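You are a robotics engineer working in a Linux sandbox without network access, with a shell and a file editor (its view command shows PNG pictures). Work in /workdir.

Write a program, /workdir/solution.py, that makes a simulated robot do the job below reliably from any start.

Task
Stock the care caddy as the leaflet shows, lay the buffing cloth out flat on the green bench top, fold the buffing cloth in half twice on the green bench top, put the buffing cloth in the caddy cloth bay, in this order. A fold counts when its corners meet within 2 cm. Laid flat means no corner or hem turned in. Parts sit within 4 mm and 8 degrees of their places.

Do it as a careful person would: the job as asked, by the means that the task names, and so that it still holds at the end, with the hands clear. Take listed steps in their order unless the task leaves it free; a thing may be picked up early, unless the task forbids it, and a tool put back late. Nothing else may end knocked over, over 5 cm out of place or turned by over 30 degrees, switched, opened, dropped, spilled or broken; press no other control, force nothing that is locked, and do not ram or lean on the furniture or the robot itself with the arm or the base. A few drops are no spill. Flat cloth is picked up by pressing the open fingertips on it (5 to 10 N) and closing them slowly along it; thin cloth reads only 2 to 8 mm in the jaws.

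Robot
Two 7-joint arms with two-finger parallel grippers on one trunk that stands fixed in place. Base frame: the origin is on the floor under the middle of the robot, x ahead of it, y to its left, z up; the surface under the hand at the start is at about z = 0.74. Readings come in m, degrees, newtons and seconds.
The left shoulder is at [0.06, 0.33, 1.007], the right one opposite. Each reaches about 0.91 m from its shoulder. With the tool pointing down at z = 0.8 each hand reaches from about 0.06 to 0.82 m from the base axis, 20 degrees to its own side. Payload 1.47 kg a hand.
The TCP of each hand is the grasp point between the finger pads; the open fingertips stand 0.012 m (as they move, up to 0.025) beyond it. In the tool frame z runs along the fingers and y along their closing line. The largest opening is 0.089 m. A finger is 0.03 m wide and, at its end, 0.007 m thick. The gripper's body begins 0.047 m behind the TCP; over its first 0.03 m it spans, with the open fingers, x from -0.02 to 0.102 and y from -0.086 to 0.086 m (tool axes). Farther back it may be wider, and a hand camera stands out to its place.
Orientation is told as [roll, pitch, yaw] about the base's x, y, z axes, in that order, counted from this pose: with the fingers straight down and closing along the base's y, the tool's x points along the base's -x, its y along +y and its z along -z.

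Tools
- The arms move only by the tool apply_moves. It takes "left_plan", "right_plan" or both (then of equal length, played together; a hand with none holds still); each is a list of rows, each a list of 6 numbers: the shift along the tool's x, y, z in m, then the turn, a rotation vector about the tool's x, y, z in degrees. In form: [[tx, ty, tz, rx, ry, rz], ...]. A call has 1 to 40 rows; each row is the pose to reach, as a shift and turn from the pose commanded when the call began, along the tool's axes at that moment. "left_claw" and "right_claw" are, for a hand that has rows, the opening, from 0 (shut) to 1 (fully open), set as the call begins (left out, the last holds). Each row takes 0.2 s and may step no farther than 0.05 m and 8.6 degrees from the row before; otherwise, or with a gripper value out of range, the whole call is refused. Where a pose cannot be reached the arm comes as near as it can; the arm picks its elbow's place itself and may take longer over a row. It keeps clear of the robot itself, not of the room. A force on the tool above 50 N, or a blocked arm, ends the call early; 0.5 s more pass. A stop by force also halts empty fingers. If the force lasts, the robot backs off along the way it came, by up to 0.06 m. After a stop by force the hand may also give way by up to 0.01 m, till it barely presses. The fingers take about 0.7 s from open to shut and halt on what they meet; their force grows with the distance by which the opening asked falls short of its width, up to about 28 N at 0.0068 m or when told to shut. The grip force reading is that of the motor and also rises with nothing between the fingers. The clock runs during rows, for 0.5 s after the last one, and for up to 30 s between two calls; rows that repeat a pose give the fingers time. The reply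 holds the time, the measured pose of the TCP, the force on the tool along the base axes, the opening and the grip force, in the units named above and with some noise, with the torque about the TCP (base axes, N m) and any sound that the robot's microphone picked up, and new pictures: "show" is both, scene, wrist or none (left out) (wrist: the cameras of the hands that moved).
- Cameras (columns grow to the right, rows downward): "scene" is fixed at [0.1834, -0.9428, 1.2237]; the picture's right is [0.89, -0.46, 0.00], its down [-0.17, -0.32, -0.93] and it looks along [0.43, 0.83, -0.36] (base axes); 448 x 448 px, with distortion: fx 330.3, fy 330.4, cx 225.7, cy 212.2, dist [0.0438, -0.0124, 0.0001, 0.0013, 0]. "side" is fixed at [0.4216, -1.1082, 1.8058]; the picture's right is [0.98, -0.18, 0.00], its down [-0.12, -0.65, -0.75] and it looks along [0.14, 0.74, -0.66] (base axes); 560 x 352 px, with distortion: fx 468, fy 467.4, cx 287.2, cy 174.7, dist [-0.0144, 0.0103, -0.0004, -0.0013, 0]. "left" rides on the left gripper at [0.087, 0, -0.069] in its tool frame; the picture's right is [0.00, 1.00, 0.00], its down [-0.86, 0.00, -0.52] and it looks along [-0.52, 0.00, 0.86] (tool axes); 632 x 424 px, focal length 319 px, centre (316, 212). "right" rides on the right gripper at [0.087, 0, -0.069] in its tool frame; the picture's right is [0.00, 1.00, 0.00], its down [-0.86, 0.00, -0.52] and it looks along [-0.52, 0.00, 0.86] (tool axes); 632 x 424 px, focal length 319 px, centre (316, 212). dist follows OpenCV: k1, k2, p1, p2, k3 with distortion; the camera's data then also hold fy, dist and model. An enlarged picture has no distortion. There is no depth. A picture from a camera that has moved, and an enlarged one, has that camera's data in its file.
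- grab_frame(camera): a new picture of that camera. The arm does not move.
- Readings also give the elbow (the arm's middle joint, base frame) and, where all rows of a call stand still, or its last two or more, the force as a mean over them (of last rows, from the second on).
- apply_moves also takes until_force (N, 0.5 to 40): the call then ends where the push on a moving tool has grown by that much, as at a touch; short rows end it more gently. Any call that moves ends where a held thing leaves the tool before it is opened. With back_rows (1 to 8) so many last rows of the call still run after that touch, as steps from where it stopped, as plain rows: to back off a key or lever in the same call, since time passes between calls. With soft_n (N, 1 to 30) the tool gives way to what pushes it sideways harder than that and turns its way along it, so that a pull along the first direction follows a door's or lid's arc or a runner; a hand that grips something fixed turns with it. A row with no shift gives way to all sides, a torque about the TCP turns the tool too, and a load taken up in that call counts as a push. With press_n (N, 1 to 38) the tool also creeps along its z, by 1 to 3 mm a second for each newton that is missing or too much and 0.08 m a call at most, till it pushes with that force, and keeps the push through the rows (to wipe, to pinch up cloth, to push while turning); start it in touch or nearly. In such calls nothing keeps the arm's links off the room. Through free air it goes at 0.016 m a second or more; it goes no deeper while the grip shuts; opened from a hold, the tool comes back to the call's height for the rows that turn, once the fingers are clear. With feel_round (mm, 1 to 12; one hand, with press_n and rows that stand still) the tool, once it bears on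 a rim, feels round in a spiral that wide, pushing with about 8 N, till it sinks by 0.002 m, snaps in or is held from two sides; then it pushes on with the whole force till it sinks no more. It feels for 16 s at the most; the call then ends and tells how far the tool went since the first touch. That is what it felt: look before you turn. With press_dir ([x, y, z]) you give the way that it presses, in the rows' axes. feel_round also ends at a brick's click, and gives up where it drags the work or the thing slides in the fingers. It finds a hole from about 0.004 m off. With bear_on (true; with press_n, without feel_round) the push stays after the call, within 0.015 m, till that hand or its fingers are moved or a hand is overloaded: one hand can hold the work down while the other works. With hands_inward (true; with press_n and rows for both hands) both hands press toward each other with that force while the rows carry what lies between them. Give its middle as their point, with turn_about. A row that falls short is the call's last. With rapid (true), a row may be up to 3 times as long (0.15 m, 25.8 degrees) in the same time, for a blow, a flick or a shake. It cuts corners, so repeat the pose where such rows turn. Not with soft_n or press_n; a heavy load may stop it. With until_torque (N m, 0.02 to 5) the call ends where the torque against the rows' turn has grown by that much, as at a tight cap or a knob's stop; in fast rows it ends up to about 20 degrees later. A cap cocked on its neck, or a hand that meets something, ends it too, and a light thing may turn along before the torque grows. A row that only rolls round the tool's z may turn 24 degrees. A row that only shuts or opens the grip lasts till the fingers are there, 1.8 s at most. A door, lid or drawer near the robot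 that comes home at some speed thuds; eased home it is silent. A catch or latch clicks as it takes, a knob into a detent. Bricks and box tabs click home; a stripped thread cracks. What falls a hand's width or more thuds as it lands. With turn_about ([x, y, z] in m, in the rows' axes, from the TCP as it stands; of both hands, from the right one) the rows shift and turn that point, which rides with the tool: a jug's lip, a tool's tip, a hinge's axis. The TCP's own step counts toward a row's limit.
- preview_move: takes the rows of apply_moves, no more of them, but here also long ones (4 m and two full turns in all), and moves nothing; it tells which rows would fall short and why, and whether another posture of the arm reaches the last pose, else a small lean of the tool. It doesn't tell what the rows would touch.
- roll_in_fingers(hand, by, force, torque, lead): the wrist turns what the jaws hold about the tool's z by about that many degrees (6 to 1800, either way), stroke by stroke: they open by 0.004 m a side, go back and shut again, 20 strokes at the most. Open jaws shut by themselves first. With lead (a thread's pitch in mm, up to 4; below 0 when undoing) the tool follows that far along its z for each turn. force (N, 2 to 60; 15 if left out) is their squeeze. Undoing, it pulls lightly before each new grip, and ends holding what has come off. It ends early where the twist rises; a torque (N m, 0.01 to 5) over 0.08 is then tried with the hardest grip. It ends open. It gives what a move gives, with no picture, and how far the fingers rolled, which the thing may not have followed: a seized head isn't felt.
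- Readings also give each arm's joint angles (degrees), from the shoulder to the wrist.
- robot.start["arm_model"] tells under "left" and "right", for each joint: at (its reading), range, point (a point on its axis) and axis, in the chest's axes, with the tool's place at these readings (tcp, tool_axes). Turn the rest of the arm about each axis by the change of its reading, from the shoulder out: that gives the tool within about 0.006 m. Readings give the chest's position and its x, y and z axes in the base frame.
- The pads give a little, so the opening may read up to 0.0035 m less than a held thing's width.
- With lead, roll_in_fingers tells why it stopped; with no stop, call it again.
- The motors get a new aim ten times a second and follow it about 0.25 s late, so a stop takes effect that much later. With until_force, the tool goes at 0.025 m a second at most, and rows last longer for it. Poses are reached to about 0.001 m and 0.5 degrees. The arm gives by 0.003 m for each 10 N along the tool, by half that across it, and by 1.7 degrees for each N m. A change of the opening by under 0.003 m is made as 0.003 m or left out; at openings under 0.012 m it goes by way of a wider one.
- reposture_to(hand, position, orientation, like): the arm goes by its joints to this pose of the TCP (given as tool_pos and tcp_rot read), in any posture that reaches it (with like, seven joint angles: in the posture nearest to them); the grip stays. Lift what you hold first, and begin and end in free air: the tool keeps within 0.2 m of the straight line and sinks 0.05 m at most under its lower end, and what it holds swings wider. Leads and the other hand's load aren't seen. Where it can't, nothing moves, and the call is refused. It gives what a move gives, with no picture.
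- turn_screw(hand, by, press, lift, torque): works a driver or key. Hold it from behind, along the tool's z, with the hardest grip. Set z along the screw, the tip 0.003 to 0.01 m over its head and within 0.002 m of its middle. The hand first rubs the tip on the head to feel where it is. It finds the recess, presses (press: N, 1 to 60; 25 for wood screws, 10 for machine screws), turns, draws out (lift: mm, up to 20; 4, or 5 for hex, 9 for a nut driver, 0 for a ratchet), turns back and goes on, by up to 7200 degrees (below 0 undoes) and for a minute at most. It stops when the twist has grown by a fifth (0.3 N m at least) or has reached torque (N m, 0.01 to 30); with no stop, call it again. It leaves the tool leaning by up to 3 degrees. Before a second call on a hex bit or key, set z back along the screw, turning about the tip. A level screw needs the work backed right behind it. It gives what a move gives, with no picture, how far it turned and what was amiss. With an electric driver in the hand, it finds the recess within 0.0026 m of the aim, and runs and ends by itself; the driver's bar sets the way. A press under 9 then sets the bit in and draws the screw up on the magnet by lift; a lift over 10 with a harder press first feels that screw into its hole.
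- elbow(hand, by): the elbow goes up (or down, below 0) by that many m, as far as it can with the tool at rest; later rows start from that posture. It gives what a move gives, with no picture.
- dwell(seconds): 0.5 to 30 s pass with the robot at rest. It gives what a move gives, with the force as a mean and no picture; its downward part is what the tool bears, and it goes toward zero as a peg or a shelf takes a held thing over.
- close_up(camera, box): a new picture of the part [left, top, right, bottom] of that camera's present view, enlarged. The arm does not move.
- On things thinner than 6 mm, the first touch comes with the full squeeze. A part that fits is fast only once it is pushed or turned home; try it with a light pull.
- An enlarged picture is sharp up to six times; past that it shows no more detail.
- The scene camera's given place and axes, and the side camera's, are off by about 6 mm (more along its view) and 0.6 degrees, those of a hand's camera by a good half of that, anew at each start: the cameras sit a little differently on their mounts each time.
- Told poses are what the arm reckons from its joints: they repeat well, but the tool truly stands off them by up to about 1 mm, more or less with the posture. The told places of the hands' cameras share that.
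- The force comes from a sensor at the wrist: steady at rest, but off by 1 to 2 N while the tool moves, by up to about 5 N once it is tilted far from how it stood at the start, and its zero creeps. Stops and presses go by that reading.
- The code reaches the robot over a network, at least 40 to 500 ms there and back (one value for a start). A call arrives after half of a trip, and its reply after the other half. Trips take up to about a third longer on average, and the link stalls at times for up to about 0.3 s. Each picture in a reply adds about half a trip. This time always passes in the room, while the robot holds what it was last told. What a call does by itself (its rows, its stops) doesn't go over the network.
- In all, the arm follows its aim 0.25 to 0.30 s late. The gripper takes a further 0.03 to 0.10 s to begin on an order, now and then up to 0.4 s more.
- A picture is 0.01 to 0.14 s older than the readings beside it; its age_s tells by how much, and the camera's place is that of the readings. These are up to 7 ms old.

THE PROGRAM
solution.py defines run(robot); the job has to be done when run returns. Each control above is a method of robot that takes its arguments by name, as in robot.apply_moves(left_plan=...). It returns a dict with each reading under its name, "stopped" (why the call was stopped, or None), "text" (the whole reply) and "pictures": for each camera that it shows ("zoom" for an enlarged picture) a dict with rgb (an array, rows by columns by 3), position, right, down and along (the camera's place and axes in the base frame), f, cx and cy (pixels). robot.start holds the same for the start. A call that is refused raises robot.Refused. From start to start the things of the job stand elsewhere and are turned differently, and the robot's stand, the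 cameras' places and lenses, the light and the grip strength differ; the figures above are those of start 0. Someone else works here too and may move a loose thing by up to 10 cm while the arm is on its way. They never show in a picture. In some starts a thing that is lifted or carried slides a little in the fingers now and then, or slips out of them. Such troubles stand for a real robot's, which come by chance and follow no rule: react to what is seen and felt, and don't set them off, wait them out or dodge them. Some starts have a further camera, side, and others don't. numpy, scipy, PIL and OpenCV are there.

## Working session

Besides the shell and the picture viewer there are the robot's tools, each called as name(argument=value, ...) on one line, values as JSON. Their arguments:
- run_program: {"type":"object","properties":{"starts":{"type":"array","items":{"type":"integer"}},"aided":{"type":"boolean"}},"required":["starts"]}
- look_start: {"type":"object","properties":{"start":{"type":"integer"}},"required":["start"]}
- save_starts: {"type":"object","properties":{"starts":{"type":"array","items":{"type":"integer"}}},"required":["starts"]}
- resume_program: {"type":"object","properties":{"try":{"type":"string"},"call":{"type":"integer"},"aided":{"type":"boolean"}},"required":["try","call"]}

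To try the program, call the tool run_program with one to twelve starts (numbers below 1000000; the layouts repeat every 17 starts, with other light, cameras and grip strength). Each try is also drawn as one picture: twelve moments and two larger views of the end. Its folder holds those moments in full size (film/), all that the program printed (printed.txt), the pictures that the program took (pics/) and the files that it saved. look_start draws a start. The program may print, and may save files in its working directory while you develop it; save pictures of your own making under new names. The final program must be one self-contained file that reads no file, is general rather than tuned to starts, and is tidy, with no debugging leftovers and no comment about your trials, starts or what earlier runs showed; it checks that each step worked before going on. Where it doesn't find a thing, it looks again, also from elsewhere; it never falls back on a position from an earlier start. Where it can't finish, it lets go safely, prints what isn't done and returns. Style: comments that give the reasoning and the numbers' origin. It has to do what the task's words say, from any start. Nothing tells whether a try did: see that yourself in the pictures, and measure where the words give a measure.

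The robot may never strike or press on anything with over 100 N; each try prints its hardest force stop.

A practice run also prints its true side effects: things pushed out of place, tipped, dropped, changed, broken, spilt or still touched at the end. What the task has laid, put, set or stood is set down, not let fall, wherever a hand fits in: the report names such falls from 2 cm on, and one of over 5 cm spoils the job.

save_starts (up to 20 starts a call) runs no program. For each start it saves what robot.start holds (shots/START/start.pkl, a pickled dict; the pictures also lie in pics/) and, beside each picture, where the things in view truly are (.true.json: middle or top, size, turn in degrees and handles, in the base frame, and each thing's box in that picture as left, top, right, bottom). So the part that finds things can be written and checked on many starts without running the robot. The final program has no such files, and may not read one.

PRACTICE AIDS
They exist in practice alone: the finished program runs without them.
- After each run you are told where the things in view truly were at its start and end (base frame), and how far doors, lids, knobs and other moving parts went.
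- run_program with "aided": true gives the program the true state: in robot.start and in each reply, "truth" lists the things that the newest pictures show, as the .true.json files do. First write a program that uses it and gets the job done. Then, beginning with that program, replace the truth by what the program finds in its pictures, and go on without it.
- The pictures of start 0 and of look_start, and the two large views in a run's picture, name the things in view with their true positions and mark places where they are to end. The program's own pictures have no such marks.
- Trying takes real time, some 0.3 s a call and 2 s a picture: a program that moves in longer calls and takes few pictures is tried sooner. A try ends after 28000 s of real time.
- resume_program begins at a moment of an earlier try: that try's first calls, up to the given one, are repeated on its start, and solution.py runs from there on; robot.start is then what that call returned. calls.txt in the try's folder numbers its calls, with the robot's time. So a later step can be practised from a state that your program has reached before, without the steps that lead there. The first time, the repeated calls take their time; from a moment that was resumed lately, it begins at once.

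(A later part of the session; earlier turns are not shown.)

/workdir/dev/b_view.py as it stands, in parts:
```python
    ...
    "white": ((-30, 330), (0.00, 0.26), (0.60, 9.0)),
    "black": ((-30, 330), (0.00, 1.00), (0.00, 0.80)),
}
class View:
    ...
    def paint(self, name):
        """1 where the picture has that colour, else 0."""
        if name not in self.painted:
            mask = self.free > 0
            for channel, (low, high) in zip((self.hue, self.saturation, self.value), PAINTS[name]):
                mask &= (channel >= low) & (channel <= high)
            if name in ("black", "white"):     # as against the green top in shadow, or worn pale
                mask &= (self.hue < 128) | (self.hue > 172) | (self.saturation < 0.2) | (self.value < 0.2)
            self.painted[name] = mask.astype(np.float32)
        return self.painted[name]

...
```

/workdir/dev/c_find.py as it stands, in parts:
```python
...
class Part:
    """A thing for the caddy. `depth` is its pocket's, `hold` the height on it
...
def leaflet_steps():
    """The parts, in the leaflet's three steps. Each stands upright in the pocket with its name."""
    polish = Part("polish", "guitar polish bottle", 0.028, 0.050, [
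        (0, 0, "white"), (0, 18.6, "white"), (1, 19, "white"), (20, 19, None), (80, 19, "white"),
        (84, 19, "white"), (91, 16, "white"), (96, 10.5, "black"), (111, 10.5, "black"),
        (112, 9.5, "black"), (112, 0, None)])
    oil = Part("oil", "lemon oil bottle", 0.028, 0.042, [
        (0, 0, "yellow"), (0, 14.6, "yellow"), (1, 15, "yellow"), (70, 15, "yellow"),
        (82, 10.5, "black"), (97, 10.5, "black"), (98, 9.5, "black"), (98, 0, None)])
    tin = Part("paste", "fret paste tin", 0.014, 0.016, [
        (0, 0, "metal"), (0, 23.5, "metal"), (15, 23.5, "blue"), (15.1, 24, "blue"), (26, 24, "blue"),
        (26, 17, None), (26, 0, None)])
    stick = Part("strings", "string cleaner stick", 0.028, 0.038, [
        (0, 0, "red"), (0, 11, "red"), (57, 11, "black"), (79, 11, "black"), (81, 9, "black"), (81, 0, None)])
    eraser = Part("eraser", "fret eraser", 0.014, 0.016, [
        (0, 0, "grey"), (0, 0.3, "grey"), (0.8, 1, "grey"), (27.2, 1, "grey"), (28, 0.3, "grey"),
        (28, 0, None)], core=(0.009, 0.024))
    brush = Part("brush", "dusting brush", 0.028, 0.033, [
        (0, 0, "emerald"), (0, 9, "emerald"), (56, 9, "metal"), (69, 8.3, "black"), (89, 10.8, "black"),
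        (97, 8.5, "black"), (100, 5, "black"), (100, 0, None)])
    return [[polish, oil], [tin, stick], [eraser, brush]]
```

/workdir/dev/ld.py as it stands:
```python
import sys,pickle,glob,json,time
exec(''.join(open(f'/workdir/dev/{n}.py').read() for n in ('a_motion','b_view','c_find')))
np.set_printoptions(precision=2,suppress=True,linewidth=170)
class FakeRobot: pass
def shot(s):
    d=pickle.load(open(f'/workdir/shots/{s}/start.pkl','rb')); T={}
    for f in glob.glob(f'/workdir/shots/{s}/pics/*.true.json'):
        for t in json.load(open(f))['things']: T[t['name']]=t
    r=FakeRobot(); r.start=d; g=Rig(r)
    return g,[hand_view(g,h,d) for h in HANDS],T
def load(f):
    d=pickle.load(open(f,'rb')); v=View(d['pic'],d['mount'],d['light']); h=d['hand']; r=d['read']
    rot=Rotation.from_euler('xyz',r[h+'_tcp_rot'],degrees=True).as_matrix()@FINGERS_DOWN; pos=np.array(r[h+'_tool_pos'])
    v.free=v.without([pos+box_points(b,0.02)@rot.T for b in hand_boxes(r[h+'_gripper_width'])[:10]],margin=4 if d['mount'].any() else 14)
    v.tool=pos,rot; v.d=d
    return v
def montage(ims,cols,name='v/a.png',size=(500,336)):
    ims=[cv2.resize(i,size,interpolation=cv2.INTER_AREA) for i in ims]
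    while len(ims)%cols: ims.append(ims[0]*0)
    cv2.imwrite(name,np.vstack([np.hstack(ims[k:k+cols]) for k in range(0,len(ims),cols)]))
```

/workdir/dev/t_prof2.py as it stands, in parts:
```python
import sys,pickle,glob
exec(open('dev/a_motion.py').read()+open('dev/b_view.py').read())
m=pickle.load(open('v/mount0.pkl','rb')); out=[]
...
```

View /workdir/v/a.png

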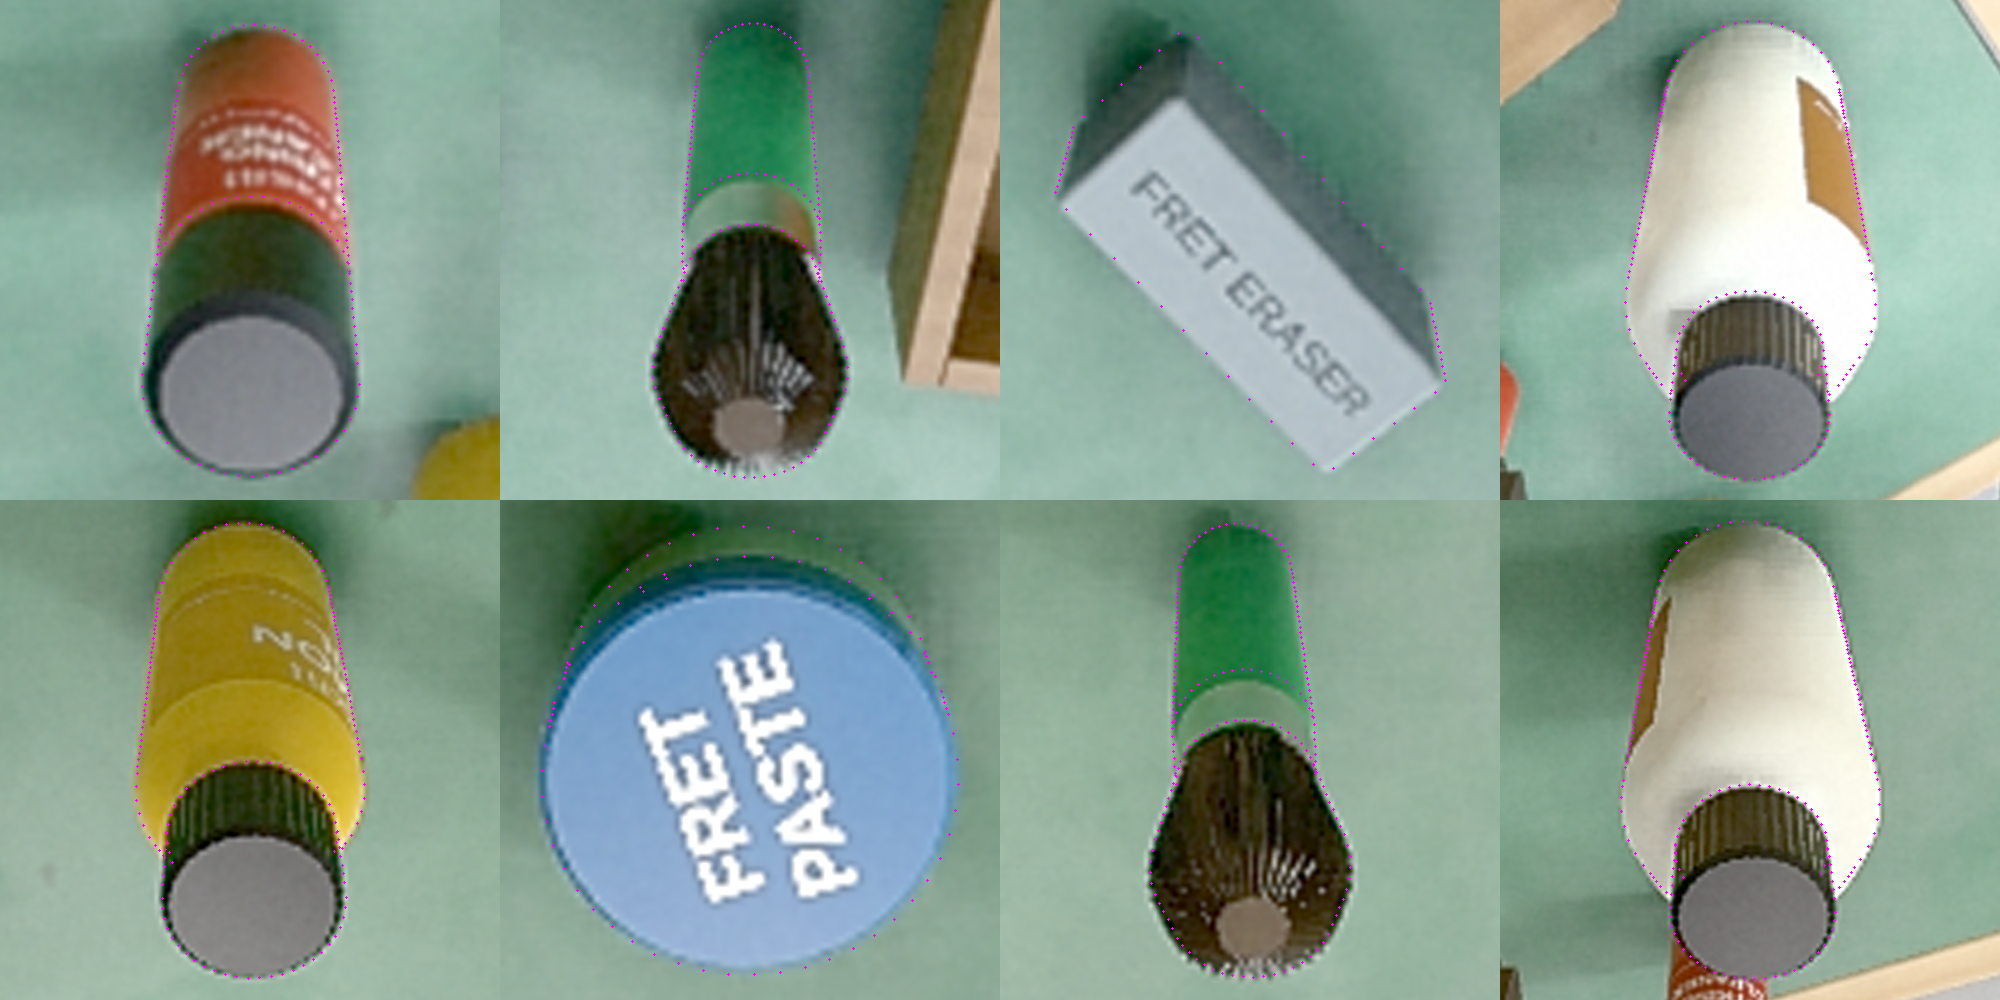

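```bash
cd /workdir && python3 - <<'E'
s=open('dev/c_find.py').read()
a=s.index('    polish = Part(')
s=s[:a]+'''    polish = Part("polish", "guitar polish bottle", 0.026, 0.050, [
        (0, 0, "white"), (0, 18.4, "white"), (1, 19, "white"), (20, 19, None), (80, 19, "white"),
        (84, 19, "white"), (91, 16, "white"), (96.3, 10.5, "black"), (111, 10.5, "black"),
        (112, 9.5, "black"), (112, 0, None)])
    oil = Part("oil", "lemon oil bottle", 0.026, 0.042, [
        (0, 0, "yellow"), (0, 14.6, "yellow"), (1, 15, "yellow"), (70, 15, "yellow"),
        (82, 10.5, "black"), (97, 10.5, "black"), (98, 9.5, "black"), (98, 0, None)])
    tin = Part("paste", "fret paste tin", 0.012, 0.014, [
        (0, 0, "metal"), (0, 23.5, "metal"), (15, 23.5, "blue"), (15.1, 24, "blue"), (26, 24, "blue"),
        (26, 17, None), (26, 0, None)])
    stick = Part("strings", "string cleaner stick", 0.026, 0.038, [
        (0, 0, "red"), (0, 10.3, "red"), (1, 10.8, "red"), (58, 10.8, "black"), (79.3, 11, "black"),
        (81, 9, "black"), (81, 0, None)])
    eraser = Part("eraser", "fret eraser", 0.014, 0.016, [
        (0, 0, "grey"), (0, 0.3, "grey"), (0.8, 1, "grey"), (27.2, 1, "grey"), (28, 0.3, "grey"),
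        (28, 0, None)], core=(0.009, 0.024))
    brush = Part("brush", "dusting brush", 0.026, 0.033, [
        (0, 0, "emerald"), (0, 8.6, "emerald"), (1, 9, "emerald"), (58, 8.8, "metal"), (70, 8.4, "black"),
        (89, 10.8, "black"), (96, 8.4, "black"), (100, 4, "black"), (100, 0, None)])
    return [[polish, oil], [tin, stick], [eraser, brush]]
'''
open('dev/c_find.py','w').write(s)
s=open('dev/b_view.py').read()
s=s.replace('''"black": ((-30, 330), (0.00, 1.00), (0.00, 0.80)),''','''"black": ((-30, 330), (0.00, 1.00), (0.00, 1.25)),''')
s=s.replace('''            if name in ("black", "white"):''','''            if name == "black":                # a glossy cap's top mirrors the lamp as grey
                mask &= (self.value < 0.75) | (self.saturation < 0.25)
            if name in ("black", "white"):''')
open('dev/b_view.py','w').write(s)
E
python3 dev/t_m.py
cat > dev/t_ih.py <<'E'
exec(open('dev/ld.py').read())
parts={p.name:p for p in sum(leaflet_steps(),[])}
out=[]
for f in sorted(glob.glob(f'runs/{sys.argv[1]}/p*.pkl')):
    v=load(f)
    if v.d['who']=='insert': out.append((255*(v.rgb[:,:,::-1]/255.)**0.7).astype(np.uint8))
montage(out,3,size=(632,424))
E
python3 dev/t_ih.py 012_start14
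```

```text
strings [-0.09 -0.04] [-0.38  0.11] [-0.18 -0.08] [-0.08  0.11] [0.72 0.76 0.67 0.79 0.81 0.85 0.78 0.7 ]
brush [-0.39 -0.  ] [-0.13 -0.12] [-0.48  0.04] [-0.33 -0.12] [0.91 0.79 0.93 0.73 0.98 0.77 0.93 0.79]
eraser [-0.26  0.09] [-0.52 -0.07] [-0.21  0.12] [-0.51 -0.07] [0.96 0.85 0.92 0.81 0.93 0.81 0.97 0.92]
polish [-0.21  0.37] [-0.57 -0.01] [-0.28  0.37] [-0.54 -0.  ] [0.96 0.72 0.96 0.87 0.45 0.78 0.81 0.66]
oil [ 0.02 -0.03] [-0.24 -0.02] [ 0.29 -0.02] [ 0.54 -0.02] [0.92 0.82 0.92 0.74 0.97 0.84 0.97 0.85]
paste [0.07 0.01] [0.12 0.  ] [0.28 0.01] [0.18 0.  ] [0.98 0.83 0.92 0.54 0.94 0.57 0.98 0.73]
brush [0.01 0.08] [-0.52 -0.09] [-0.09  0.11] [-0.04 -0.09] [0.96 0.82 0.95 0.8  0.9  0.86 0.97 0.91]
polish [-0.04  0.13] [-0.38  0.16] [-0.11  0.07] [0.09 0.17] [0.85 0.81 0.88 0.89 0.88 0.85 0.87 0.71]
```

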